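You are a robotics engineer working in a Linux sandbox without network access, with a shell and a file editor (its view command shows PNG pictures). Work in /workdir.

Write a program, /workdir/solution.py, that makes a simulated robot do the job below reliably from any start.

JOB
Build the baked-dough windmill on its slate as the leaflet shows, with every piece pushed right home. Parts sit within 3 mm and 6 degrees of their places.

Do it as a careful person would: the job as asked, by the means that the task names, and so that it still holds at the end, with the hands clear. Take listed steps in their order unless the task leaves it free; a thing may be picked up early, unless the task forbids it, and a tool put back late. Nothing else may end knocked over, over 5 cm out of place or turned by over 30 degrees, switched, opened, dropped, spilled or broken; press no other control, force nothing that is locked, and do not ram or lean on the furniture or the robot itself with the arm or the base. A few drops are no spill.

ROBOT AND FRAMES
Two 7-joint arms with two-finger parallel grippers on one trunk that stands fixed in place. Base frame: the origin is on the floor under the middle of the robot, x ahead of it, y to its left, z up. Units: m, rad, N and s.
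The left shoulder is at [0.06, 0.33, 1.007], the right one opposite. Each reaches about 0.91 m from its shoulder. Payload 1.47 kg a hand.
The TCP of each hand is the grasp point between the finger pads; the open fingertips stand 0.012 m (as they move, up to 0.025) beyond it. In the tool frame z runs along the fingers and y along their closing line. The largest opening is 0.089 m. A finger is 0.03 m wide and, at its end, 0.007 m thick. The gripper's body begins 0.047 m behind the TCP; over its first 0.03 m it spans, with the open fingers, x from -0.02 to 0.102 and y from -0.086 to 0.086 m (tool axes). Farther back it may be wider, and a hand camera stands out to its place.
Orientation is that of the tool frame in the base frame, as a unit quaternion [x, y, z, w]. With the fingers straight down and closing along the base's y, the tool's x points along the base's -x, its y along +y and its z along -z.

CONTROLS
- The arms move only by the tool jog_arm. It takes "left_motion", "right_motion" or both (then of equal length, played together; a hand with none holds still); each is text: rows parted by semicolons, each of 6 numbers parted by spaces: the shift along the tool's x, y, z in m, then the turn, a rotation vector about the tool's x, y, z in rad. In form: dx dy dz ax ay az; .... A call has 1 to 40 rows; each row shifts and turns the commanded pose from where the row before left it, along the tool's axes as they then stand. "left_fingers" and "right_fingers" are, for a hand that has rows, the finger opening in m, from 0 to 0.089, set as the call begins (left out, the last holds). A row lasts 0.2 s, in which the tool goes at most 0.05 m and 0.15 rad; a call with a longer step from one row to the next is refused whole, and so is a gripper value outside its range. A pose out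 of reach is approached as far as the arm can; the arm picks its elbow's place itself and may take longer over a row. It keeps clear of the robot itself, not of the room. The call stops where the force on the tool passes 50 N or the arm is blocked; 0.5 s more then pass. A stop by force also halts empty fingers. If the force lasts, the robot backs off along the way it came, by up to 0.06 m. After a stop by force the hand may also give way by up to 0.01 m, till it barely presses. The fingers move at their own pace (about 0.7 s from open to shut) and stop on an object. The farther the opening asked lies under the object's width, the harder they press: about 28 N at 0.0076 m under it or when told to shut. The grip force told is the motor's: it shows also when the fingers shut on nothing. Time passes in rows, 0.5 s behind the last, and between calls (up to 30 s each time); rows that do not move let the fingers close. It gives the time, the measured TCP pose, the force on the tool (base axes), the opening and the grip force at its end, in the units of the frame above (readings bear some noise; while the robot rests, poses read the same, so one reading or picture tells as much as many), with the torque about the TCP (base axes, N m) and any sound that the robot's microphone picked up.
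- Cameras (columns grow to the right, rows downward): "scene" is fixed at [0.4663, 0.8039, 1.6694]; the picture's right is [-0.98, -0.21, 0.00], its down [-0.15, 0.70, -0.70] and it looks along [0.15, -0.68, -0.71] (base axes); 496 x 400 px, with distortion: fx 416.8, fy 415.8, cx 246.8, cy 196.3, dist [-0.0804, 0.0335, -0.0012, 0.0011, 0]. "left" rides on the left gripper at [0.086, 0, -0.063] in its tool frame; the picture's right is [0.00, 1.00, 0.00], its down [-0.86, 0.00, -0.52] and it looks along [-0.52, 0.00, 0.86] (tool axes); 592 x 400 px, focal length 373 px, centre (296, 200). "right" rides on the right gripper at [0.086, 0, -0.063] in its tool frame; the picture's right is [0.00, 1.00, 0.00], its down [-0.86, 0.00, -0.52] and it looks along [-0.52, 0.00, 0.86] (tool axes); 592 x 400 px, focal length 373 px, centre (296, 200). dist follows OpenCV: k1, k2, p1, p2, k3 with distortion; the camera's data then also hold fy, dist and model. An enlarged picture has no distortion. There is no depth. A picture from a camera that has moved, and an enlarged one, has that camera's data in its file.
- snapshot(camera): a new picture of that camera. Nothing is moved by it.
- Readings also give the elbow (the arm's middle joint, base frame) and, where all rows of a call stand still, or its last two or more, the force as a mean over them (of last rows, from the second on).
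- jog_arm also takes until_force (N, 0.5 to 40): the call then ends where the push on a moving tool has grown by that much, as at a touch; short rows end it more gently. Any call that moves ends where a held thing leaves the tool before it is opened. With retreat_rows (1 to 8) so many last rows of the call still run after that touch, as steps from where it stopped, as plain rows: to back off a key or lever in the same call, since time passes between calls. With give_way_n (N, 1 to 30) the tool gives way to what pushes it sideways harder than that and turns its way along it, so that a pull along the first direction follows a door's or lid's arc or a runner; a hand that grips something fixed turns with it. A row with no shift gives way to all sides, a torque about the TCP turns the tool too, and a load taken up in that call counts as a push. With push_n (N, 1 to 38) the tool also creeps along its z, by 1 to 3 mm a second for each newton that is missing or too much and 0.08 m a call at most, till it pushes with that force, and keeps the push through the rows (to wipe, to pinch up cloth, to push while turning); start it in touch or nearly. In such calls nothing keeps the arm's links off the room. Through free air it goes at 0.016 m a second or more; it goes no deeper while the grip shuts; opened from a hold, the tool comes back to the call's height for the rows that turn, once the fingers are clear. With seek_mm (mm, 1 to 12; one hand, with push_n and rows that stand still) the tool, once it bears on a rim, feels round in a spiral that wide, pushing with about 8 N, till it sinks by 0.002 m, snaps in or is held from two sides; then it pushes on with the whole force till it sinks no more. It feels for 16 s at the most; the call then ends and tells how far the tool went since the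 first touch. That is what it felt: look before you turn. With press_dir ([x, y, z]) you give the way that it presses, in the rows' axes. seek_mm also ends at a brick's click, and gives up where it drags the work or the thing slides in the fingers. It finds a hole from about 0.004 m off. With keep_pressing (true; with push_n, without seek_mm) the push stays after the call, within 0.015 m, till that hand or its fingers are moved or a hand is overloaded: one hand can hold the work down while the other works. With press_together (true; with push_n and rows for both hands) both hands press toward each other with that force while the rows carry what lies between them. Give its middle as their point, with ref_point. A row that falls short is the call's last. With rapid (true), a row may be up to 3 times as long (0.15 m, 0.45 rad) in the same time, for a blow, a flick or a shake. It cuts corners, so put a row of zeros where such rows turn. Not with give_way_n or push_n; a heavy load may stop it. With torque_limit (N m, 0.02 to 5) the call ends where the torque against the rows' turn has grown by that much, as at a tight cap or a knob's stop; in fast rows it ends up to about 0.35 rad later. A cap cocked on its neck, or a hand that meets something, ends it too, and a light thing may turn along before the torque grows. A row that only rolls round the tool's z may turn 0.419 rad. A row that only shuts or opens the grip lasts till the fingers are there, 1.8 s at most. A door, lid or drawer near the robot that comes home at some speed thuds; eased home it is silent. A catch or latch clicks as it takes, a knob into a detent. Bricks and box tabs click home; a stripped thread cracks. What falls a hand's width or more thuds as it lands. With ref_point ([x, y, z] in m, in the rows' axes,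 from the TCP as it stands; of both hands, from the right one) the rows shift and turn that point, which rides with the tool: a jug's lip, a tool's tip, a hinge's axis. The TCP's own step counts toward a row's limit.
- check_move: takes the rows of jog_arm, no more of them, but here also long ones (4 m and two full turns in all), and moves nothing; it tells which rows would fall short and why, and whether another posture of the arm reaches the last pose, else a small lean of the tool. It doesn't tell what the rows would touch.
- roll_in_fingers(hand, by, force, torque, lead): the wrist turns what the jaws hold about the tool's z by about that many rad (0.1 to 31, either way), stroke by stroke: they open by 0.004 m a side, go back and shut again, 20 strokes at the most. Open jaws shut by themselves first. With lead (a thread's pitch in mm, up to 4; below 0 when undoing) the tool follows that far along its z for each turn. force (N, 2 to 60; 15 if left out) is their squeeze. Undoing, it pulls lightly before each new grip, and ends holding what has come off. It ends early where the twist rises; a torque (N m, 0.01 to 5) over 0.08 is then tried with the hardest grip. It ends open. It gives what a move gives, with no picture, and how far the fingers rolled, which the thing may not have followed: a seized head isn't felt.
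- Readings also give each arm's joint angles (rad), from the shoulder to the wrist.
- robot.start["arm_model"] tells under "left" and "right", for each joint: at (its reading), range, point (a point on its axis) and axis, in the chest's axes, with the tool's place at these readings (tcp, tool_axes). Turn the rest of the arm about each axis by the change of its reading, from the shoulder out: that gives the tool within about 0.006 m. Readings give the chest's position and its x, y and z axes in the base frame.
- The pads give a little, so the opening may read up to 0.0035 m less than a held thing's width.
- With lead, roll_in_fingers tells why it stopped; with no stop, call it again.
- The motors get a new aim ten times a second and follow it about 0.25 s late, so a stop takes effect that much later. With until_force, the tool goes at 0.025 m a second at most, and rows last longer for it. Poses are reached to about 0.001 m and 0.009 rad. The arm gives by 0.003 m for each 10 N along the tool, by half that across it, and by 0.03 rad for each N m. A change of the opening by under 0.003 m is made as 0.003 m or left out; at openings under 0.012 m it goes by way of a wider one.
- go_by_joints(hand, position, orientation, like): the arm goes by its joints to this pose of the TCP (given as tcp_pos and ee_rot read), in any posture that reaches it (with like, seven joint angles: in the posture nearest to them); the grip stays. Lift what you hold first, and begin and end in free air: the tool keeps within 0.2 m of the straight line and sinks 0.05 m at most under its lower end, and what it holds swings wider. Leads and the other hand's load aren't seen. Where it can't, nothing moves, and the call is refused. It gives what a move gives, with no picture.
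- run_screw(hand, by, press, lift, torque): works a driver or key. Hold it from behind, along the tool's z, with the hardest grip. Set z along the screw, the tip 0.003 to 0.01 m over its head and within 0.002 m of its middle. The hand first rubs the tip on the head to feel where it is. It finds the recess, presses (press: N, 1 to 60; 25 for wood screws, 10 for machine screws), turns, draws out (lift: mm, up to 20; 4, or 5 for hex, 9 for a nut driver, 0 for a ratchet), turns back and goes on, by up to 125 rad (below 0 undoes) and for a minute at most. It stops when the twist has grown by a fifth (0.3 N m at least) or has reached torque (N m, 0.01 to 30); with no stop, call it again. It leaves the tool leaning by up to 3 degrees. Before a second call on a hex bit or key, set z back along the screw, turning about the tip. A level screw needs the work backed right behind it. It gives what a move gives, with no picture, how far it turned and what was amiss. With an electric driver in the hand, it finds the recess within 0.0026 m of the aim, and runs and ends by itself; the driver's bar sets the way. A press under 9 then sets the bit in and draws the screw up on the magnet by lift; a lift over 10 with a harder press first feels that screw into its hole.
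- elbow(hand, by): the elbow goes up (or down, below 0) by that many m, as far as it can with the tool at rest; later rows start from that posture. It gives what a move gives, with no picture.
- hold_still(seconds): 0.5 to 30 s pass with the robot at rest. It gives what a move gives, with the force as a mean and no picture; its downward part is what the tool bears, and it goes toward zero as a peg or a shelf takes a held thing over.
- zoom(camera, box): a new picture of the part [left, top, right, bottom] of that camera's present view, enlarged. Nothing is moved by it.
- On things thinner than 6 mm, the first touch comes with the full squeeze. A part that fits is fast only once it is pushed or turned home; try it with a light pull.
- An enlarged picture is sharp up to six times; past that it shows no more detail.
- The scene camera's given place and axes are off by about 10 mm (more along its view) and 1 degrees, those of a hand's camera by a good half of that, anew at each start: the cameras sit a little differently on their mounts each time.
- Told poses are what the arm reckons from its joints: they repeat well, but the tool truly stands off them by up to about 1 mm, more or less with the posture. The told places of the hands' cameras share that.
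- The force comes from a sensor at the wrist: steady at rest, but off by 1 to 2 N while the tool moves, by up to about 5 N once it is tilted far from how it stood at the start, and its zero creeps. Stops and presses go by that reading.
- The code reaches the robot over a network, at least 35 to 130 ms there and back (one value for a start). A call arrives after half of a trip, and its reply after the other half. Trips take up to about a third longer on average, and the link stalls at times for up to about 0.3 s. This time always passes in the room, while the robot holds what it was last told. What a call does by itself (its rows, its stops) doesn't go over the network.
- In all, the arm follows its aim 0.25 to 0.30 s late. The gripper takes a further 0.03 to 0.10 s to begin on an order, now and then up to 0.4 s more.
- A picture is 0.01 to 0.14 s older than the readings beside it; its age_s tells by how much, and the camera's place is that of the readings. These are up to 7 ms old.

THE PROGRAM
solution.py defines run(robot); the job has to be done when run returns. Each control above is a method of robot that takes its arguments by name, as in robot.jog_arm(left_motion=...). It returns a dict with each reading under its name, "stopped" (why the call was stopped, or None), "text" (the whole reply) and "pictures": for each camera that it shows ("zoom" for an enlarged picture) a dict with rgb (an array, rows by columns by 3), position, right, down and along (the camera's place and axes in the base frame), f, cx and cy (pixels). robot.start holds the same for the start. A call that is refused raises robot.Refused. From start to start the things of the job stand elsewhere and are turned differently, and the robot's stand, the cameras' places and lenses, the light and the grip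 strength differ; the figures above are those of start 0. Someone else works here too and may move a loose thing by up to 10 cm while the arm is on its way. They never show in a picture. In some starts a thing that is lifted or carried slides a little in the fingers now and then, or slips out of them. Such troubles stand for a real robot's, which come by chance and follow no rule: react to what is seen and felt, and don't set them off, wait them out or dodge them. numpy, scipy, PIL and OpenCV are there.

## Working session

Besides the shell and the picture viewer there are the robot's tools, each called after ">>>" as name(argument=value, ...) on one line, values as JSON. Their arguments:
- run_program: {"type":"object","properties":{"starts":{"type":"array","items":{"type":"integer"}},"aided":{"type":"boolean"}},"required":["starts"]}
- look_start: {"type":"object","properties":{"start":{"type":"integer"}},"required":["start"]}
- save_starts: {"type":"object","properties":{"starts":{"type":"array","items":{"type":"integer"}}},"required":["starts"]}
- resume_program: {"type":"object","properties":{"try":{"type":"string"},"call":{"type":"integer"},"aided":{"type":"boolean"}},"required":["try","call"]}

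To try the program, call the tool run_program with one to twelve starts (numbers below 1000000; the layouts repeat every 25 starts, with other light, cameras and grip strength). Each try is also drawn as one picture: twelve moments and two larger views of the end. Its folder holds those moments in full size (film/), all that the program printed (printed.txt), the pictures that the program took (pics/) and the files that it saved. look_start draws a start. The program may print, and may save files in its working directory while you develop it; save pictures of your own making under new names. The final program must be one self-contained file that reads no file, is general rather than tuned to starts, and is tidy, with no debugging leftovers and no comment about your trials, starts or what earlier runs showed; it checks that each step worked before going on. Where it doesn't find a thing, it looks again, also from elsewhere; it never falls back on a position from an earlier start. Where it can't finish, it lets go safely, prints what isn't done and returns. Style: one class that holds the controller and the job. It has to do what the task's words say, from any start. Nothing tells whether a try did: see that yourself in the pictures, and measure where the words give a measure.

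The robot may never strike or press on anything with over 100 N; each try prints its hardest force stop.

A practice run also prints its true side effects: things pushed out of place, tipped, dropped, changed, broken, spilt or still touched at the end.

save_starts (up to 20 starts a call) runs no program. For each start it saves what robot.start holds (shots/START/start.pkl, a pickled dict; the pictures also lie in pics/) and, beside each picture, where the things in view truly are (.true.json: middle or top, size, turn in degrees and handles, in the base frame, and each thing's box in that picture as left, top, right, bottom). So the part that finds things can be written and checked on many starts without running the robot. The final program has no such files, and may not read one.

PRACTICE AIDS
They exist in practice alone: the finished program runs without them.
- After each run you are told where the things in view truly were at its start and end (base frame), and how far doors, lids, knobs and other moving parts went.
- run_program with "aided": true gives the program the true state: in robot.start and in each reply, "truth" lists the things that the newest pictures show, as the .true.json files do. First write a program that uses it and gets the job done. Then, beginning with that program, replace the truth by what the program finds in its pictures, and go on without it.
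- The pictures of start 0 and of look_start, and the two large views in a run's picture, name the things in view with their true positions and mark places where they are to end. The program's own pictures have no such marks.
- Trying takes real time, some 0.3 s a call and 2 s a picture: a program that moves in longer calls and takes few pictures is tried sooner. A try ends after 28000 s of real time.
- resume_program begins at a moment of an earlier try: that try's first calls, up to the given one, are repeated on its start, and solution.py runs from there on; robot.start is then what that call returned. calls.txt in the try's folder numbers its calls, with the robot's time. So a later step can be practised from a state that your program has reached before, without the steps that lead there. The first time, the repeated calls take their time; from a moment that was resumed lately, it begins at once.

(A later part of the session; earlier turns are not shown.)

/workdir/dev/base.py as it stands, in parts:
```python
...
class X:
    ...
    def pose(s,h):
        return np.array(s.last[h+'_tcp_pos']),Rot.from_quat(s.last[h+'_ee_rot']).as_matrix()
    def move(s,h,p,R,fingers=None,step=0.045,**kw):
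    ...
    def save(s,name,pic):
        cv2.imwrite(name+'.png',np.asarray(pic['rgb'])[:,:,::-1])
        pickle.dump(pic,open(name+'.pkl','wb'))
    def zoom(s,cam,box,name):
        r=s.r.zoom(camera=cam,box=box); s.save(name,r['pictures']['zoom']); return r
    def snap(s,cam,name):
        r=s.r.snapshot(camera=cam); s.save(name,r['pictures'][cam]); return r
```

View /workdir/dev/v.png

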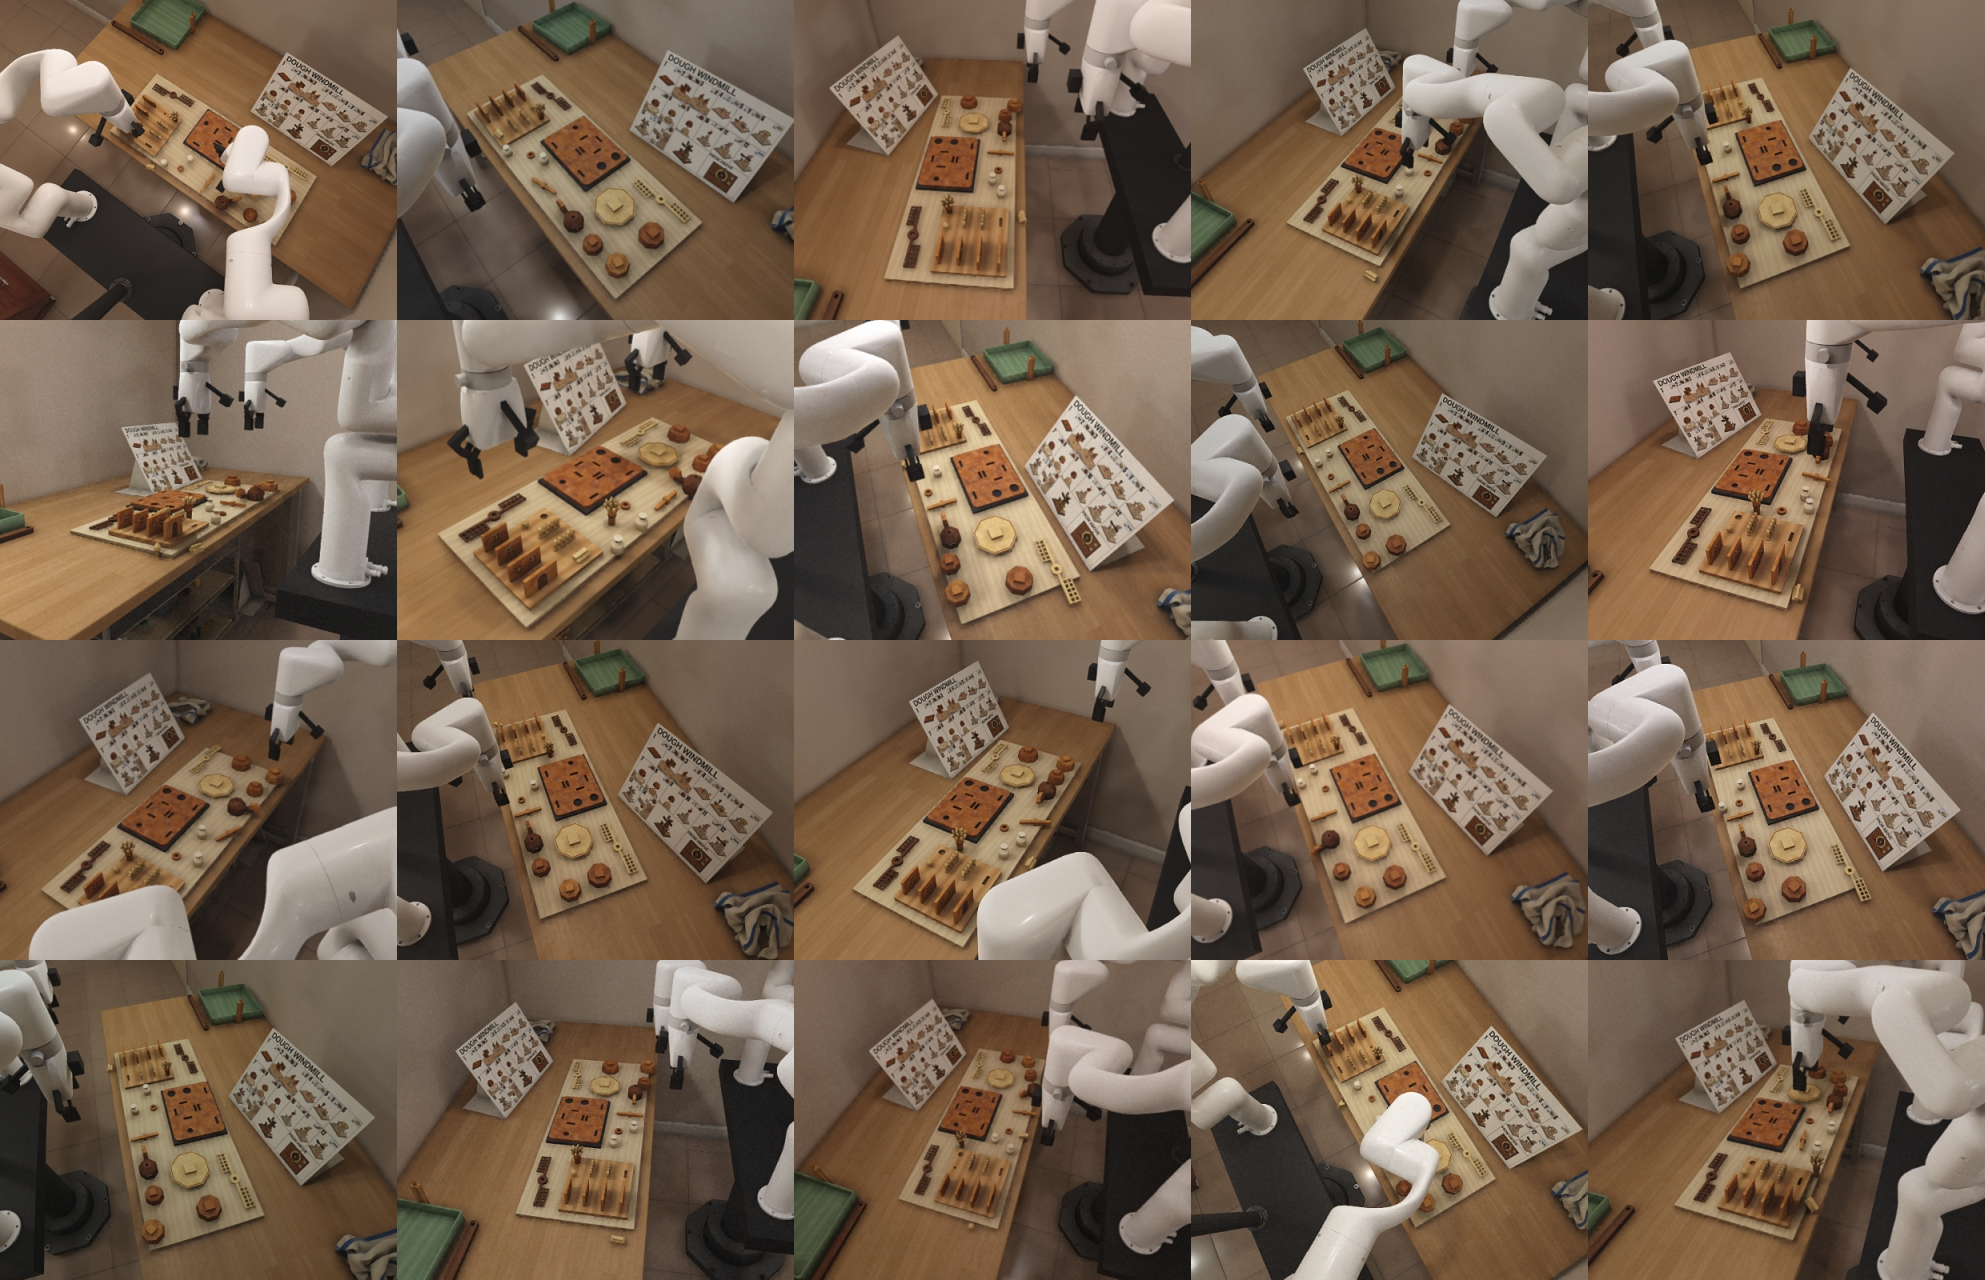

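```bash
cd /workdir; cat >> dev/base.py <<'E'
CAM=np.array([0.086,0,-0.063])
def outward(az,tilt):
    # tool x (camera side) points outward along az; fingers lean outward by tilt
    o=np.array([np.cos(az),np.sin(az),0]);up=np.array([0,0,1.])
    z=-up*np.cos(tilt)+o*np.sin(tilt); x=o*np.cos(tilt)+up*np.sin(tilt)
    return np.column_stack([x,np.cross(z,x),z])
def joints(s,h,p,R,like=None):
    a=dict(hand=h,position=list(map(float,p)),orientation=list(map(float,Rot.from_matrix(R).as_quat())))
    if like is not None: a['like']=list(map(float,like))
    s.last=s.r.go_by_joints(**a)
    print('joints',h,np.round(p,4),'->',s.last[h+'_tcp_pos'],s.last[h+'_joint angles'],s.last['stopped'],s.last['time_s'])
X.joints=joints
E
cat dev/base.py > solution.py; cat >> solution.py <<'E'
def run(robot):
    x=X(robot)
    seen={}
    def tr(r):
        for t in r.get('truth',[]):
            if t['name'] not in seen: print(t)
            seen[t['name']]=1
    tr(robot.start)
    R=outward(0,0.544)
    x.joints('left',[0.4,0.45,1.05],outward(0,0.544))
    x.joints('right',[0.4,-0.3,1.05],outward(0,0.544))
    i=0
    for h,(px,py) in [('right',(0.48,-0.30)),('right',(0.66,-0.25)),('right',(0.48,-0.05)),('right',(0.61,0.02)),('right',(0.5,-0.3)),('left',(0.45,0.2)),('left',(0.48,0.35)),('left',(0.64,0.35))]:
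        p=np.array([px,py,1.05])-R@CAM
        x.move(h,p,R); r=x.snap(h,'t%d'%i); tr(r); i+=1
        print(len(r['truth']))
        r=x.zoom(h,[148,100,444,300],'z%d'%i); tr(r); print(len(r.get('truth',[])))
    r=robot.check_move(left_motion='0 0 0.5 0 0 0'); print(r['text'],[k for k in r])
E
```

```text
(no output)
```

>>> run_program(starts=[1], aided=true)

```text
start 1: the program ran to its end; ended at 21 s after 27 calls; force stops 0; side effects: none; picture: runs/007_start1/film.png
truly, at the start (base frame, m): windmill base middle [0.61, 0.02, 0.763], turned -90.0 degrees; door wall middle [0.422, 0.365, 0.787], turned -90.0 degrees; two-window wall middle [0.474, 0.365, 0.787], turned -90.0 degrees; one-window wall middle [0.526, 0.365, 0.787], turned -90.0 degrees; picket fence middle [0.474, 0.255, 0.778], turned -90.0 degrees; little flour sack middle [0.479, 0.139, 0.773], turned -146.0 degrees; one-window wall middle [0.578, 0.365, 0.787], turned -90.0 degrees; picket fence middle [0.526, 0.255, 0.778], turned -90.0 degrees; little flour sack middle [0.455, 0.069, 0.773], turned 118.0 degrees; doorstep middle [0.39, 0.434, 0.763], turned -173.0 degrees; wheat sheaf middle [0.578, 0.228, 0.792], turned -90.0 degrees; gallery deck middle [0.55, -0.2, 0.765], turned -90.0 degrees; large tower storey middle [0.542, -0.336, 0.772], turned 89.0 degrees; medium tower storey middle [0.425, -0.345, 0.772], turned -120.0 degrees; small tower storey middle [0.425, -0.252, 0.772], turned -90.0 degrees; dark windmill roof middle [0.443, -0.155, 0.776], turned -177.0 degrees
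truly, at the end (base frame, m): windmill base middle [0.61, 0.02, 0.763], turned -90.0 degrees; door wall middle [0.422, 0.365, 0.787], turned -90.0 degrees; two-window wall middle [0.474, 0.365, 0.787], turned -90.0 degrees; one-window wall middle [0.526, 0.365, 0.787], turned -90.0 degrees; little flour sack middle [0.479, 0.139, 0.773], turned -146.0 degrees; one-window wall middle [0.578, 0.365, 0.787], turned -90.0 degrees; picket fence middle [0.526, 0.255, 0.778], turned -90.0 degrees; doorstep middle [0.39, 0.434, 0.763], turned -173.0 degrees; wheat sheaf middle [0.578, 0.228, 0.792], turned -90.0 degrees; gallery deck middle [0.55, -0.2, 0.765], turned -90.0 degrees; large tower storey middle [0.542, -0.336, 0.772], turned 89.0 degrees; medium tower storey middle [0.425, -0.345, 0.772], turned -120.0 degrees; small tower storey middle [0.425, -0.252, 0.772], turned -90.0 degrees; dark windmill roof middle [0.443, -0.155, 0.776], turned -177.0 degrees; finial middle [0.578, 0.284, 0.774], turned -90.0 degrees; square axle middle [0.41, -0.023, 0.761], turned 100.0 degrees
.526, 0.365, 0.787], 'size': [0.063, 0.008, 0.061], 'yaw': -90.0, 'tilt': 0, 'foot_top_z': [0.757, 0.818]}
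{'name': 'picket fence', 'centre': [0.474, 0.255, 0.778], 'size': [0.062, 0.008, 0.043], 'yaw': -90.0, 'tilt': 0, 'foot_top_z': [0.757, 0.8]}
{'name': 'little flour sack', 'centre': [0.479, 0.139, 0.773], 'size': [0.03, 0.03, 0.043], 'yaw': -146.0, 'tilt': 0, 'foot_top_z': [0.752, 0.795]}
{'name': 'doorstep', 'centre': [0.39, 0.434, 0.763], 'size': [0.036, 0.02, 0.023], 'yaw': -173.0, 'tilt': 0, 'foot_top_z': [0.752, 0.775]}
{'name': 'wheat sheaf', 'centre': [0.578, 0.228, 0.792], 'size': [0.04, 0.04, 0.073], 'yaw': -90.0, 'tilt': 0, 'foot_top_z': [0.756, 0.829]}
{'name': 'gallery deck', 'centre': [0.55, -0.2, 0.765], 'size': [0.12, 0.12, 0.027], 'yaw': -90.0, 'tilt': 0, 'foot_top_z': [0.752, 0.779]}
{'name': 'large tower storey', 'centre': [0.542, -0.336, 0.772], 'size': [0.072, 0.072, 0.041], 'yaw': 89.0, 'tilt': 0, 'foot_top_z': [0.752, 0.793]}
{'name': 'medium tower storey', 'centre': [0.425, -0.345, 0.772], 'size': [0.064, 0.064, 0.041], 'yaw': -120.0, 'tilt': 0, 'foot_top_z': [0.752, 0.793]}
{'name': 'small tower storey', 'centre': [0.425, -0.252, 0.772], 'size': [0.056, 0.056, 0.041], 'yaw': -90.0, 'tilt': 0, 'foot_top_z': [0.752, 0.793]}
{'name': 'dark windmill roof', 'centre': [0.443, -0.155, 0.776], 'size': [0.056, 0.108, 0.048], 'yaw': -177.0, 'tilt': 0, 'foot_top_z': [0.752, 0.8]}
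joints left [0.4  0.45 1.05] -> [0.3998, 0.4503, 1.0501] [-0.375, -0.803, -0.063, 2.653, 0.241, 0.808, -0.553] None 2.9
joints right [ 0.4  -0.3   1.05] -> [0.3999, -0.2996, 1.0496] [-0.883, -1.257, 0.653, 2.649, 0.93, 1.206, -0.632] None 5.9
move right [ 0.439  -0.3     0.9516] -> [0.4387, -0.3004, 0.9519] None []
16
16
move right [ 0.619  -0.25    0.9516] -> [0.6193, -0.2503, 0.9516] None []
16
16
move right [ 0.439  -0.05    0.9516] -> [0.4396, -0.0486, 0.9522] None []
16
16
move right [0.569  0.02   0.9516] -> [0.5699, 0.0201, 0.9509] None []
16
16
move right [ 0.459  -0.3     0.9516] -> [0.4599, -0.3007, 0.9519] None []
16
16
move left [0.409  0.2    0.9516] -> [0.4094, 0.1991, 0.9517] None []
16
16
move left [0.439  0.35   0.9516] -> [0.4392, 0.3512, 0.9512] None []
16
16
move left [0.599  0.35   0.9516] -> [0.5998, 0.3499, 0.9514] None []
16
16
left hand would fall short: row 1 (row 1: the arm is stretched; short by 0.037 m and 0.0 rad; no clear posture reaches the last pose from here) ['stopped', 'text', 'left hand would fall short', 'truth', 'pictures']
```

```bash
cd /workdir
cat >> dev/base.py <<'E'
CR=np.array([[0,1,0],[-0.8566,0,-0.516],[-0.516,0,0.8566]]).T
def look(s,h,target,az,lean,dist,roll=0):
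    # camera looks at target; lean>0: looking outward along az
    R=outward(az,0.542+lean)
    al=R@CR[:,2]
    if roll: R=Rot.from_rotvec(al*roll).as_matrix()@R
    s.move(h,np.array(target)-al*dist-R@CAM,R)
def zoom_at(s,h,pt,size,name):
    p,R=s.pose(h); c=(R@CR).T@(np.array(pt)-p-R@CAM)
    u=296+373.3*c[0]/c[2]; v=200+373.3*c[1]/c[2]
    hh=max(34,min(200,373.3*size/c[2]/2)); w=hh*1.48
    u=np.clip(u,w,592-w); v=np.clip(v,hh,400-hh)
    r=s.r.zoom(camera=h,box=[int(u-w),int(v-hh),int(u+w),int(v+hh)])
    pic=r['pictures']['zoom']; pic['tool']=(p,R); pic['hand']=h; s.save(name,pic)
def snap2(s,h,name):
    r=s.r.snapshot(camera=h); pic=r['pictures'][h]; pic['tool']=s.pose(h); pic['hand']=h; s.save(name,pic)
X.look=look; X.zoom_at=zoom_at; X.snap2=snap2
E
cat dev/base.py > solution.py; cat >> solution.py <<'E'
def run(robot):
    x=X(robot)
    x.joints('left',[0.4,0.45,1.05],outward(0,0.544))
    x.joints('right',[0.4,-0.3,1.05],outward(0,0.544))
    B=[0.61,0.02,0.774]
    for h,sg in (('right',1),('left',-1)):
        for i,(az,lean,d,roll) in enumerate([(0,0,0.27,0),(0.5*sg,0.45,0.26,0),(0.5*sg,-0.4,0.26,0),(0.5*sg,0,0.26,1.2),(0.5*sg,0,0.26,-1.2),(0,0,0.2,0)]):
            x.look(h,B,az,lean,d,roll); x.snap2(h,f'base_{h}{i}')
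        if h=='right':
            for j,(dx,dy) in enumerate([(0,0),(0.06,0),(-0.06,0.08),(-0.06,-0.08),(0.03,0.09),(0.03,-0.09)]):
                x.zoom_at(h,np.array(B)+[dx,dy,0],0.08,f'base_z{j}')
            things=dict(deck=([0.55,-0.2,0.765],0.15),large=([0.542,-0.336,0.772],0.1),medium=([0.425,-0.345,0.772],0.09),small=([0.425,-0.252,0.772],0.08),roof=([0.443,-0.155,0.776],0.1),axle=([0.41,-0.023,0.761],0.1),lsail=([0.67,-0.25,0.765],0.16))
        else:
            things=dict(door=([0.422,0.365,0.787],0.09),two=([0.474,0.365,0.787],0.09),one=([0.578,0.365,0.787],0.09),fence=([0.474,0.255,0.778],0.08),sack=([0.479,0.139,0.773],0.06),step=([0.39,0.434,0.763],0.05),sheaf=([0.578,0.228,0.792],0.1),finial=([0.578,0.284,0.774],0.05),cap=([0.42,0.166,0.757],0.045),dsail=([0.67,0.32,0.765],0.16))
        for n,(c,sz) in things.items():
            for i,(az,lean) in enumerate([(0,0),(0,0.85),(1.3*sg,0.7),(0,-0.55)]):
                x.look(h,c,az,lean,0.22); x.zoom_at(h,c,sz,f'{n}_{i}')
        x.look(h,[0.45,-0.35*sg,0.8],0,0,0.35)
E
```

```text
(no output)
```

>>> run_program(starts=[1])

```text
start 1: the program ran to its end; ended at 156 s after 170 calls; force stops 0; side effects: pressed on the robot itself with the arm or base; picture: runs/008_start1/film.png
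truly, at the start (base frame, m): windmill base middle [0.61, 0.02, 0.763], turned -90.0 degrees; door wall middle [0.422, 0.365, 0.787], turned -90.0 degrees; two-window wall middle [0.474, 0.365, 0.787], turned -90.0 degrees; one-window wall middle [0.526, 0.365, 0.787], turned -90.0 degrees; picket fence middle [0.474, 0.255, 0.778], turned -90.0 degrees; little flour sack middle [0.479, 0.139, 0.773], turned -146.0 degrees; one-window wall middle [0.578, 0.365, 0.787], turned -90.0 degrees; picket fence middle [0.526, 0.255, 0.778], turned -90.0 degrees; little flour sack middle [0.455, 0.069, 0.773], turned 118.0 degrees; doorstep middle [0.39, 0.434, 0.763], turned -173.0 degrees; wheat sheaf middle [0.578, 0.228, 0.792], turned -90.0 degrees; gallery deck middle [0.55, -0.2, 0.765], turned -90.0 degrees; large tower storey middle [0.542, -0.336, 0.772], turned 89.0 degrees; medium tower storey middle [0.425, -0.345, 0.772], turned -120.0 degrees; small tower storey middle [0.425, -0.252, 0.772], turned -90.0 degrees; dark windmill roof middle [0.443, -0.155, 0.776], turned -177.0 degrees
truly, at the end (base frame, m): windmill base middle [0.61, 0.02, 0.763], turned -90.0 degrees; door wall middle [0.462, 0.403, 0.787], turned -97.0 degrees; two-window wall middle [0.514, 0.396, 0.787], turned -98.0 degrees; one-window wall middle [0.565, 0.389, 0.787], turned -98.0 degrees; picket fence middle [0.5, 0.287, 0.778], turned -98.0 degrees; little flour sack middle [0.479, 0.139, 0.773], turned -146.0 degrees; one-window wall middle [0.617, 0.382, 0.787], turned -98.0 degrees; picket fence middle [0.55, 0.28, 0.778], turned -98.0 degrees; little flour sack middle [0.455, 0.069, 0.773], turned 118.0 degrees; doorstep middle [0.389, 0.44, 0.763], turned -152.0 degrees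; wheat sheaf middle [0.6, 0.252, 0.793], turned -89.0 degrees; gallery deck middle [0.579, -0.191, 0.765], turned -90.0 degrees; large tower storey middle [0.542, -0.336, 0.772], turned 89.0 degrees; medium tower storey middle [0.425, -0.345, 0.772], turned -120.0 degrees; small tower storey middle [0.472, -0.211, 0.772], turned -81.0 degrees; dark windmill roof middle [0.452, -0.136, 0.776], turned -156.0 degrees
6] -> [0.3899, 0.1784, 0.8275] stopped in row 5 (left hand): the arm was blocked (forearm on the robot's body); the commanded pose is now the measured one []
move left [0.5075 0.139  0.8982] -> [0.3904, 0.1797, 0.8269] stopped in row 1 (left hand): the arm was blocked (forearm on the robot's body); the commanded pose is now the measured one []
move left [0.3489 0.434  0.8847] -> [0.3881, 0.18, 0.8275] stopped in row 2 (left hand): the arm was blocked (forearm on the robot's body); the commanded pose is now the measured one []
move left [0.2714 0.434  0.8124] -> [0.3838, 0.1796, 0.826] stopped in row 2 (left hand): the arm was blocked (forearm on the robot's body); the commanded pose is now the measured one []
move left [0.3606 0.5398 0.8296] -> [0.3834, 0.1785, 0.8264] stopped in row 1 (left hand): the arm was blocked (forearm on the robot's body); the commanded pose is now the measured one []
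move left [0.4185 0.434  0.8882] -> [0.3825, 0.1746, 0.8262] stopped in row 2 (left hand): the arm was blocked (forearm on the robot's body); the commanded pose is now the measured one []
move left [0.5369 0.228  0.9137] -> [0.3821, 0.1754, 0.8257] stopped in row 1 (left hand): the arm was blocked (forearm on the robot's body); the commanded pose is now the measured one []
move left [0.4594 0.228  0.8414] -> [0.3845, 0.1772, 0.8257] stopped in row 2 (left hand): the arm was blocked (arm near the robot's body); the commanded pose is now the measured one []
move left [0.5486 0.3338 0.8586] -> [0.4064, 0.1979, 0.8302] None []
move left [0.6065 0.228  0.9172] -> [0.41, 0.1977, 0.8315] None []
move left [0.5369 0.284  0.8957] -> [0.4134, 0.1981, 0.8323] None []
move left [0.4594 0.284  0.8234] -> [0.4596, 0.284, 0.8254] None []
move left [0.5486 0.3898 0.8406] -> [0.4732, 0.3001, 0.8257] None []
move left [0.6065 0.284  0.8992] -> [0.4799, 0.2981, 0.8283] None []
move left [0.3789 0.166  0.8787] -> [0.3793, 0.1663, 0.8788] None []
move left [0.3014 0.166  0.8064] -> [0.3012, 0.1662, 0.8067] None []
move left [0.3906 0.2718 0.8236] -> [0.3035, 0.1667, 0.8066] None []
move left [0.4485 0.166  0.8822] -> [0.3635, 0.1665, 0.8375] None []
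move left [0.6289 0.32   0.8867] -> [0.6295, 0.3195, 0.8879] None []
move left [0.5514 0.32   0.8144] -> [0.5508, 0.3241, 0.8263] None []
move left [0.6406 0.4258 0.8316] -> [0.5652, 0.3365, 0.8248] None []
move left [0.6985 0.32   0.8902] -> [0.6765, 0.3235, 0.8697] None []
move left [0.4089 0.35   1.0517] -> [0.408, 0.3507, 1.0505] None []
```

```bash
cd /workdir/runs/008_start1; python3 - <<'E'
import re,numpy as np
for i,l in enumerate(open('printed.txt')):
    m=re.match(r'move (\w+) \[(.*?)\] -> \[(.*?)\] (.*)',l)
    if m:
        a=np.array(m[2].split(),float);b=np.array(m[3].split(','),float)
        if np.linalg.norm(a-b)>0.003 and i<62: print(i,m[1],a,b,m[4][:90])
import cv2
names=['deck','large','roof','axle','lsail']
M=np.vstack([np.hstack([cv2.resize(cv2.imread(f'{n}_{i}.png'),(444,300),interpolation=cv2.INTER_AREA) for i in range(4)]) for n in names])
cv2.imwrite('/workdir/dev/v.png',np.clip(M*1.3,0,255).astype(np.uint8))
E
```

```text
10 right [ 0.5206 -0.3058  0.8316] [ 0.4581 -0.2288  0.8191] None []
11 right [ 0.5785 -0.2     0.8902] [ 0.4692 -0.2248  0.8251] None []
12 right [ 0.5009 -0.336   0.8937] [ 0.47   -0.2266  0.8264] None []
14 right [ 0.5126 -0.4418  0.8386] [ 0.4287 -0.3421  0.8223] None []
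15 right [ 0.5705 -0.336   0.8972] [ 0.4326 -0.3399  0.8231] None []
16 right [ 0.3839 -0.345   0.8937] [ 0.4326 -0.34    0.8232] None []
17 right [ 0.3064 -0.345   0.8214] [ 0.4284 -0.3405  0.8233] None []
18 right [ 0.3956 -0.4508  0.8386] [ 0.4292 -0.3395  0.823 ] None []
19 right [ 0.4535 -0.345   0.8972] [ 0.4291 -0.3396  0.823 ] None []
20 right [ 0.3839 -0.252   0.8937] [ 0.4291 -0.3396  0.823 ] None []
21 right [ 0.3064 -0.252   0.8214] [ 0.4281 -0.3391  0.8231] None []
22 right [ 0.3956 -0.3578  0.8386] [ 0.4275 -0.3384  0.8229] None []
23 right [ 0.4535 -0.252   0.8972] [ 0.4275 -0.3385  0.8229] None []
24 right [ 0.4019 -0.155   0.8977] [ 0.4275 -0.3385  0.823 ] None []
25 right [ 0.3244 -0.155   0.8254] [ 0.4273 -0.3373  0.8231] None []
26 right [ 0.4136 -0.2608  0.8426] [ 0.4262 -0.3364  0.8229] None []
27 right [ 0.4715 -0.155   0.9012] [ 0.4263 -0.3364  0.823 ] None []
28 right [ 0.3689 -0.023   0.8827] [ 0.4263 -0.3364  0.823 ] None []
29 right [ 0.2914 -0.023   0.8104] [ 0.4261 -0.335   0.823 ] None []
30 right [ 0.3806 -0.1288  0.8276] [ 0.4259 -0.3311  0.8221] None []
31 right [ 0.4385 -0.023   0.8862] [ 0.4259 -0.3312  0.8222] None []
32 right [ 0.6289 -0.25    0.8867] [ 0.4259 -0.3312  0.8222] None []
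34 right [ 0.6406 -0.3558  0.8316] [ 0.61   -0.3195  0.8263] None []
35 right [ 0.6985 -0.25    0.8902] [ 0.6809 -0.2642  0.8767] None []
44 left [0.3034 0.365  0.8364] [0.3671 0.3651 0.8952] None []
48 left [0.3554 0.365  0.8364] [0.3833 0.3646 0.8622] None []
50 left [0.5025 0.365  0.9122] [0.4976 0.3727 0.9073] None []
52 left [0.4594 0.365  0.8364] [0.5254 0.3656 0.8983] None []
53 left [0.5486 0.4708 0.8536] [0.5262 0.366  0.8986] None []
54 left [0.6065 0.365  0.9122] [0.558  0.3669 0.9039] None []
55 left [0.4329 0.255  0.8997] [0.522  0.3366 0.9028] None []
56 left [0.3554 0.255  0.8274] [0.4754 0.3118 0.8818] None []
57 left [0.4446 0.3608 0.8446] [0.4755 0.3118 0.8817] None []
61 left [0.4496 0.2448 0.8396] [0.3899 0.1784 0.8275] stopped in row 5 (left hand): the arm was blocked (forearm on the robot's body); the comma
```

View /workdir/dev/v.png

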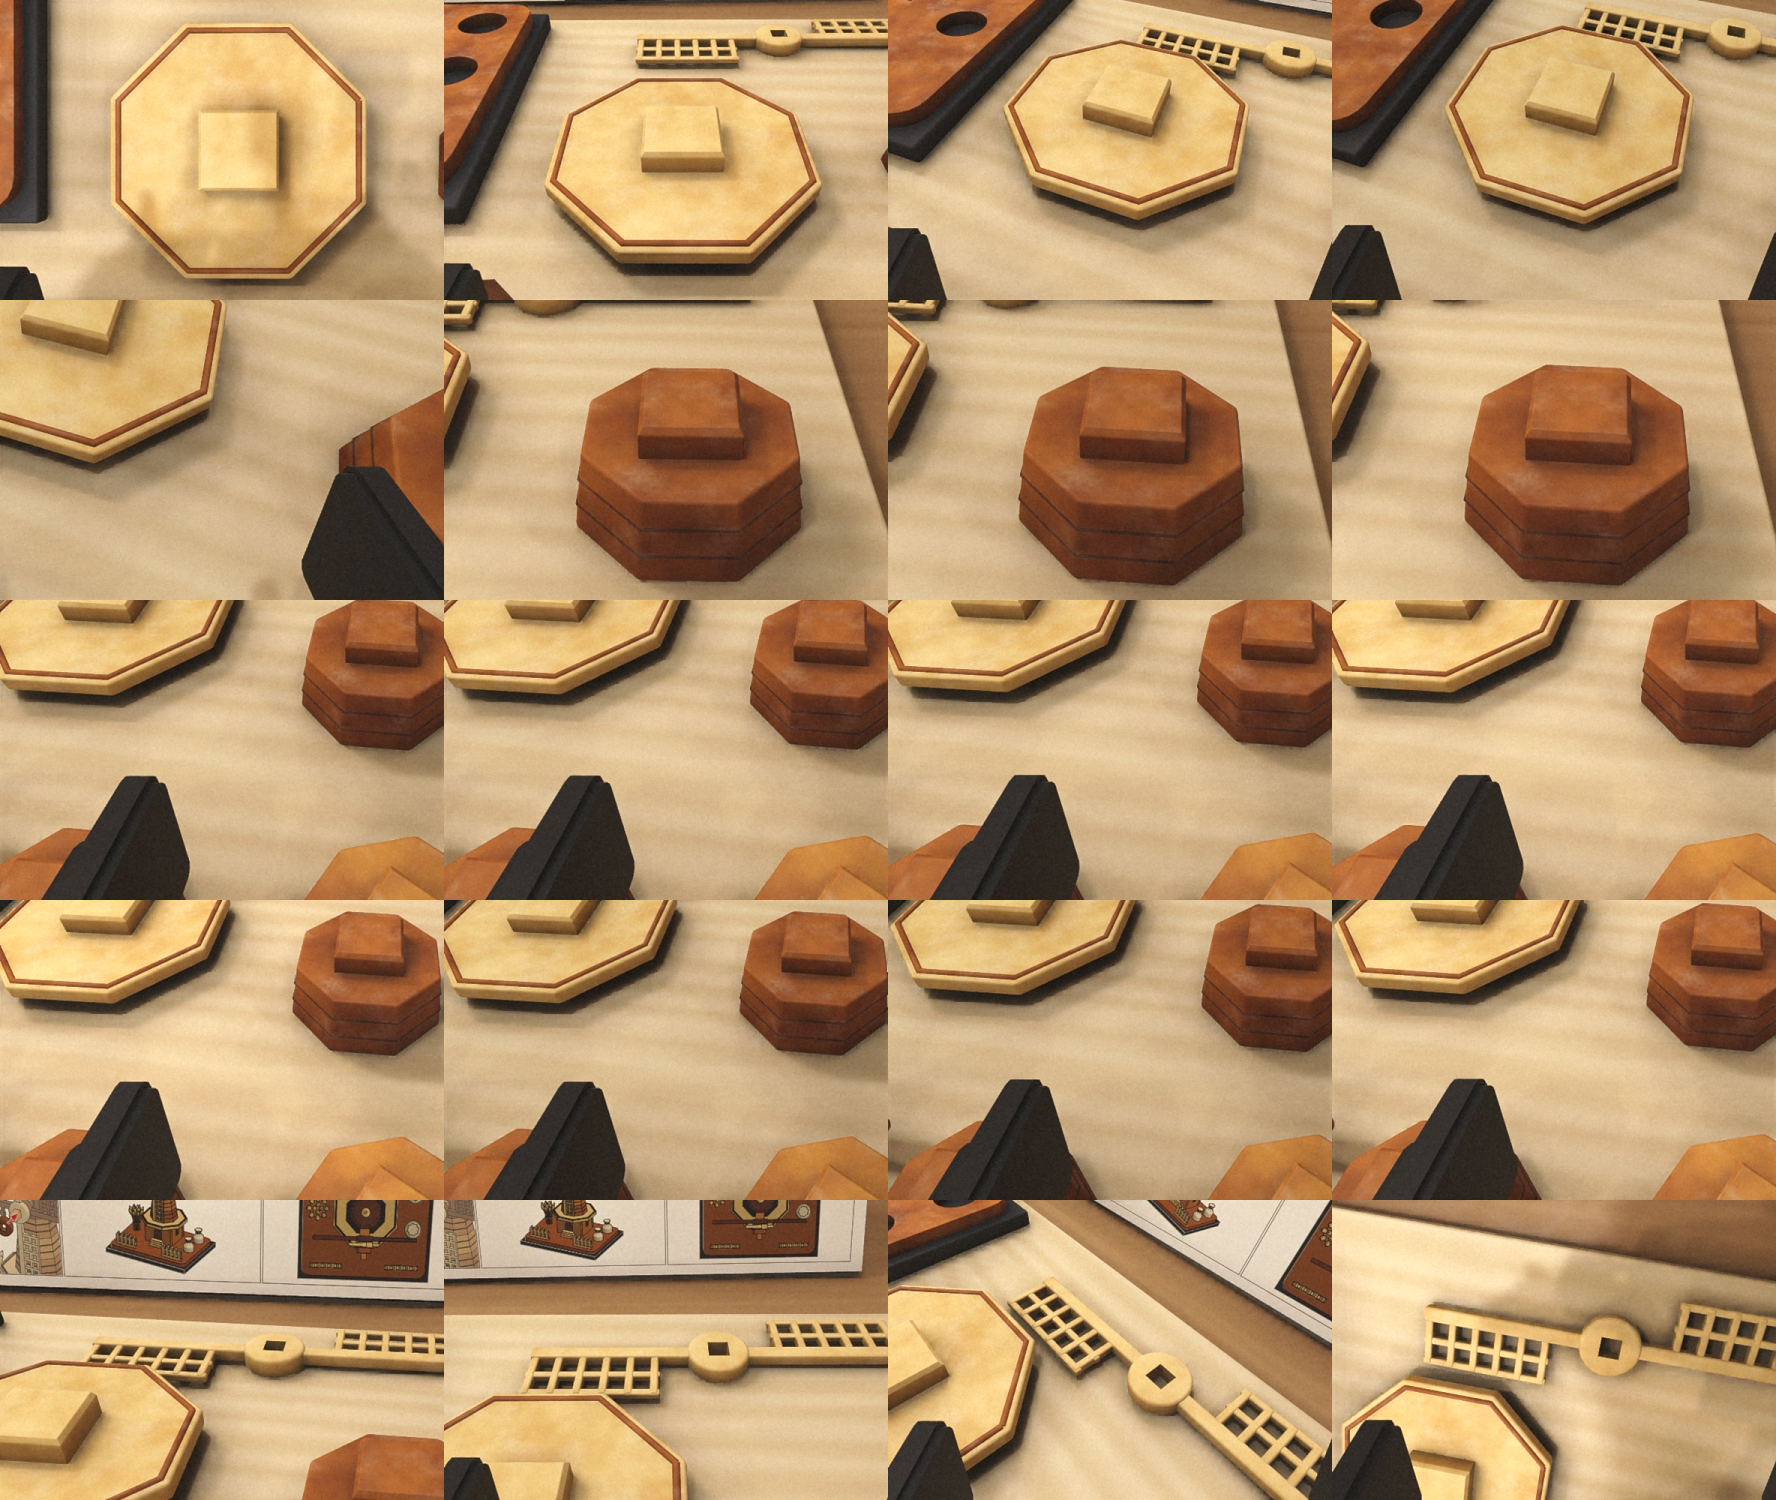

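```bash
cd /workdir; cat > dev/cal.py <<'E'
import pickle,cv2,numpy as np,glob,sys
from scipy.spatial.transform import Rotation as Rot
from scipy.optimize import least_squares
def cam(p,c):
    R=np.column_stack([p['right'],p['down'],p['along']]); u,_,vt=np.linalg.svd(R); R=u@vt
    return np.array(p['position'])+R@c[:3], R@Rot.from_rotvec(c[3:6]).as_matrix()
def proj(p,c,X):
    t,R=cam(p,c); Y=(X-t)@R
    return np.stack([p['cx']+p['f']*Y[:,0]/Y[:,2],p['cy']+p['f']*Y[:,1]/Y[:,2]],1)
def back(p,c,uv,z):
    t,R=cam(p,c); uv=np.atleast_2d(uv).astype(float)
    d=np.column_stack([(uv[:,0]-p['cx'])/p['f'],(uv[:,1]-p['cy'])/p['f'],np.ones(len(uv))])@R.T
    return t+d*((z-t[2])/d[:,2])[:,None]
def rect(p,c,o,ex,ey,n,res):
    j,i=np.meshgrid(np.arange(n[0]),np.arange(n[1]))
    X=np.array(o)+(j.ravel()-n[0]/2)[:,None]*res*np.array(ex)-(i.ravel()-n[1]/2)[:,None]*res*np.array(ey)
    uv=proj(p,c,X).reshape(n[1],n[0],2).astype(np.float32)
    return cv2.remap(p['rgb'],uv[...,0],uv[...,1],cv2.INTER_CUBIC)
def grid(im,res,step=0.01):
    im=np.ascontiguousarray(im); h,w=im.shape[:2]; o=im.copy()
    k=step/res
    for a in range(-int(w/2/k),int(w/2/k)+1):
        x=int(round(w/2+a*k)); cv2.line(o,(x,0),(x,h),(0,255,255),1); cv2.putText(im,str(int(round(a*step*1000))),(x+1,10),0,0.35,(255,255,255),1)
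    for a in range(-int(h/2/k),int(h/2/k)+1):
        y=int(round(h/2-a*k)); cv2.line(o,(0,y),(w,y),(0,255,255),1); cv2.putText(im,str(int(round(a*step*1000))),(0,y-1),0,0.35,(255,255,255),1)
    return cv2.addWeighted(im,0.8,o,0.2,0)
if __name__=='__main__':
    p=pickle.load(open('runs/008_start1/base_right0.pkl','rb'))
    im=rect(p,np.zeros(6),[0.61,0.02,0.774],[0,-1,0],[1,0,0],(1100,860),0.00025)
    cv2.imwrite('dev/v.png',grid(np.clip(im*1.4,0,255).astype(np.uint8),0.00025)[:,:,::-1])
    for h in ('right','left'):
      for i in range(6):
        p=pickle.load(open(f'runs/008_start1/base_{h}{i}.pkl','rb'))
        t,R=cam(p,np.zeros(6)); tp,tR=p['tool']
        print(h,i,np.round(tR.T@(t-tp),4),np.round(Rot.from_matrix(tR.T@R).as_rotvec(),4),p['f'],p['cx'],p['cy'])
    p=pickle.load(open(f'runs/008_start1/base_z0.pkl','rb'));print({k:v for k,v in p.items() if k!='rgb'})
E
python3 dev/cal.py
```

```text
right 0 [ 0.0873 -0.0007 -0.0629] [-0.4258 -0.4221  1.5295] 373.3 296.0 200.0
right 1 [ 0.087   0.     -0.0618] [-0.4271 -0.4225  1.5276] 373.3 296.0 200.0
right 2 [ 0.0876  0.0007 -0.0634] [-0.425  -0.4237  1.5299] 373.3 296.0 200.0
right 3 [ 0.0866 -0.0016 -0.0633] [-0.4251 -0.4243  1.5274] 373.3 296.0 200.0
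right 4 [ 0.0866  0.0013 -0.0629] [-0.4284 -0.4256  1.5272] 373.3 296.0 200.0
right 5 [ 0.0871 -0.0005 -0.0625] [-0.4259 -0.4244  1.5288] 373.3 296.0 200.0
left 0 [ 0.086  -0.0005 -0.0635] [-0.4267 -0.425   1.5291] 373.3 296.0 200.0
left 1 [ 0.0865 -0.0013 -0.0634] [-0.4257 -0.4233  1.5286] 373.3 296.0 200.0
left 2 [ 0.086  -0.0001 -0.0636] [-0.4247 -0.4243  1.5295] 373.3 296.0 200.0
left 3 [ 0.0858  0.0004 -0.0635] [-0.4237 -0.4277  1.5293] 373.3 296.0 200.0
left 4 [ 0.0859 -0.0009 -0.0632] [-0.4276 -0.4239  1.5295] 373.3 296.0 200.0
left 5 [ 0.0864 -0.0011 -0.0635] [-0.425  -0.4235  1.528 ] 373.3 296.0 200.0
{'position': array([0.6114, 0.0206, 0.9746]), 'right': array([ 0.0034, -1.    ,  0.0077]), 'down': array([-1.    , -0.0035, -0.0057]), 'along': array([ 0.0058, -0.0076, -1.    ]), 'f': 999.9, 'cx': 302.7, 'cy': 196.0, 'age_s': 0.079, 'tool': (array([0.5694, 0.0194, 0.8756]), array([[ 0.85294795,  0.00222445,  0.52199123],
       [ 0.00548004, -0.99997397, -0.00469317],
       [ 0.52196721,  0.00686356, -0.85293794]])), 'hand': 'right'}
```

View /workdir/dev/v.png

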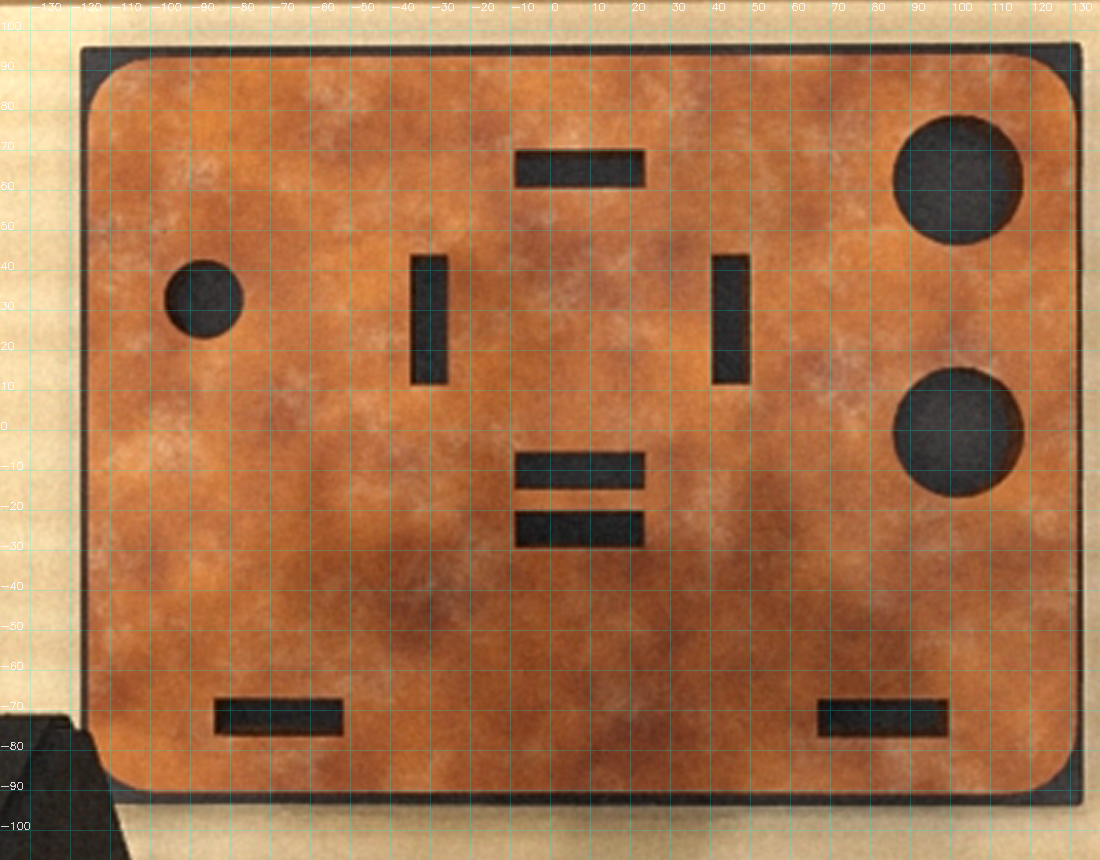

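```bash
cd /workdir
cat dev/base.py > solution.py; cat >> solution.py <<'E'
def run(robot):
    import time
    x=X(robot); t0=time.time()
    # right gripper horizontal pointing +y, seen by left camera
    x.joints('left',[0.45,0.40,1.10],outward(0,0.544))
    x.joints('right',[0.45,-0.3,1.10],outward(0,0.544))
    Rr=outward(np.pi/2,np.pi/2-0.0)
    P=np.array([0.5,0.0,0.92])
    x.move('right',P,Rr)
    print(x.last['right_joint angles'])
    def view(name):
        for o in (0.089,0.06,0.03,0.0):
            x.last=robot.jog_arm(right_motion='0 0 0 0 0 0',right_fingers=o)
            x.zoom_at('left',P+[0,-0.02,0],0.15,f'{name}{int(o*1000)}')
            pickle.dump({k:v for k,v in x.last.items()},open(f'{name}{int(o*1000)}_r.pkl','wb'))
            print(o,x.last['right_opening'],x.last['right_finger_force'],x.last['time_s'])
        x.snap2('left',name+'_full')
    x.look('left',P+[0,-0.02,0],-np.pi/2,0,0.27)
    view('top')
    r=robot.snapshot(camera='left'); print(r['text'],list(r))
    r=robot.hold_still(seconds=1); print(r['text'])
    r=robot.snapshot(camera='left'); print(r['pictures']['left']['position'])
    x.move('right',P,Rr@Rot.from_rotvec([0,0,np.pi/2]).as_matrix())
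    print(x.last['right_joint angles'])
    view('side')
    x.move('right',P,Rr@Rot.from_rotvec([0,0,np.pi]).as_matrix()) if 0 else None
    r=robot.snapshot(camera='scene'); x.save('scene',r['pictures']['scene'])
    x.look('left',P+[0,-0.14,0],-np.pi/2,0,0.33); x.snap2('left','wrist')
    x.move('right',P,Rr); x.snap2('left','wrist2')
    print('real',time.time()-t0)
E
```

```text
(no output)
```

>>> run_program(starts=[1])

```text
start 1: the program ran to its end; ended at 33 s after 31 calls; force stops 0; side effects: none; picture: runs/009_start1/film.png
truly, at the start (base frame, m): windmill base middle [0.61, 0.02, 0.763], turned -90.0 degrees; door wall middle [0.422, 0.365, 0.787], turned -90.0 degrees; two-window wall middle [0.474, 0.365, 0.787], turned -90.0 degrees; one-window wall middle [0.526, 0.365, 0.787], turned -90.0 degrees; picket fence middle [0.474, 0.255, 0.778], turned -90.0 degrees; little flour sack middle [0.479, 0.139, 0.773], turned -146.0 degrees; one-window wall middle [0.578, 0.365, 0.787], turned -90.0 degrees; picket fence middle [0.526, 0.255, 0.778], turned -90.0 degrees; little flour sack middle [0.455, 0.069, 0.773], turned 118.0 degrees; doorstep middle [0.39, 0.434, 0.763], turned -173.0 degrees; wheat sheaf middle [0.578, 0.228, 0.792], turned -90.0 degrees; gallery deck middle [0.55, -0.2, 0.765], turned -90.0 degrees; large tower storey middle [0.542, -0.336, 0.772], turned 89.0 degrees; medium tower storey middle [0.425, -0.345, 0.772], turned -120.0 degrees; small tower storey middle [0.425, -0.252, 0.772], turned -90.0 degrees; dark windmill roof middle [0.443, -0.155, 0.776], turned -177.0 degrees
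truly, at the end (base frame, m): windmill base middle [0.61, 0.02, 0.763], turned -90.0 degrees; door wall middle [0.422, 0.365, 0.787], turned -90.0 degrees; two-window wall middle [0.474, 0.365, 0.787], turned -90.0 degrees; one-window wall middle [0.526, 0.365, 0.787], turned -90.0 degrees; picket fence middle [0.474, 0.255, 0.778], turned -90.0 degrees; little flour sack middle [0.479, 0.139, 0.773], turned -146.0 degrees; one-window wall middle [0.578, 0.365, 0.787], turned -90.0 degrees; picket fence middle [0.526, 0.255, 0.778], turned -90.0 degrees; little flour sack middle [0.455, 0.069, 0.773], turned 118.0 degrees; doorstep middle [0.39, 0.434, 0.763], turned -173.0 degrees; wheat sheaf middle [0.578, 0.228, 0.792], turned -90.0 degrees; gallery deck middle [0.55, -0.2, 0.765], turned -90.0 degrees; large tower storey middle [0.542, -0.336, 0.772], turned 89.0 degrees; medium tower storey middle [0.425, -0.345, 0.772], turned -120.0 degrees; small tower storey middle [0.425, -0.252, 0.772], turned -90.0 degrees; dark windmill roof middle [0.443, -0.155, 0.776], turned -177.0 degrees
joints left [0.45 0.4  1.1 ] -> [0.4501, 0.4002, 1.1] [-0.48, -0.698, 0.188, 2.45, 0.358, 0.881, -0.461] None 3.0
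joints right [ 0.45 -0.3   1.1 ] -> [0.4497, -0.3001, 1.1002] [-0.92, -1.004, 0.661, 2.421, 0.824, 1.133, -0.557] None 6.1
move right [0.5  0.   0.92] -> [0.4984, 0.0002, 0.9195] None []
[-0.442, 0.581, 0.712, 2.169, 1.555, 1.164, -2.66]
move left [0.5    0.0211 1.0917] -> [0.5003, 0.0217, 1.0906] None []
0.089 0.0887 0.1 14.1
0.06 0.0601 0.1 15.1
0.03 0.0301 0.0 16.4
0.0 0.0 21.8 17.5
taken ['stopped', 'text', 'taken', 'pictures']
time_s: 19.3
left_tcp_pos: [0.5005, 0.0218, 1.0905]
left_ee_rot: [0.682, -0.681, 0.188, 0.188]
left_force: [-0.4, 0.2, 0.8]
left_mean force: [-0.41, 0.34, 0.63]
left_moment: [0.06, -0.07, 0.02]
left_opening: 0.0887
left_finger_force: 0.1
left_joint angles: [0.141, -0.003, 0.284, 1.817, 0.538, 1.147, -1.325]
left_elbow: [0.1071, 0.3088, 1.3]
right_tcp_pos: [0.4985, 0.0001, 0.9195]
right_ee_rot: [-0.499, -0.501, -0.499, 0.501]
right_force: [-0.2, 0.8, -2.2]
right_mean force: [-0.2, 0.83, -2.14]
right_moment: [0.37, 0.09, -0.03]
right_opening: 0.0
right_finger_force: 21.9
right_joint angles: [-0.442, 0.583, 0.712, 2.169, 1.555, 1.166, -2.66]
right_elbow: [0.25, -0.3818, 1.23]
chest position: [-0.0001, 0.0, 1.0069]
chest axes: [[1.0, 0.0, 0.0], [0.0, 1.0, 0.0], [0.0, 0.0, 1.0]]
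[ 0.5001 -0.0195  1.1893]
move right [0.5  0.   0.92] -> [0.5002, -0.0002, 0.9198] None []
[-0.442, 0.583, 0.712, 2.162, 1.55, 1.164, -1.082]
0.089 0.0887 0.0 23.8
0.06 0.0601 0.0 24.9
0.03 0.0301 0.1 25.9
0.0 0.0 22.0 27.1
move left [ 0.5    -0.0989  1.1517] -> [0.4993, -0.0998, 1.1521] None []
move right [0.5  0.   0.92] -> [0.5007, -0.0004, 0.9196] None []
real 55.295313358306885
```

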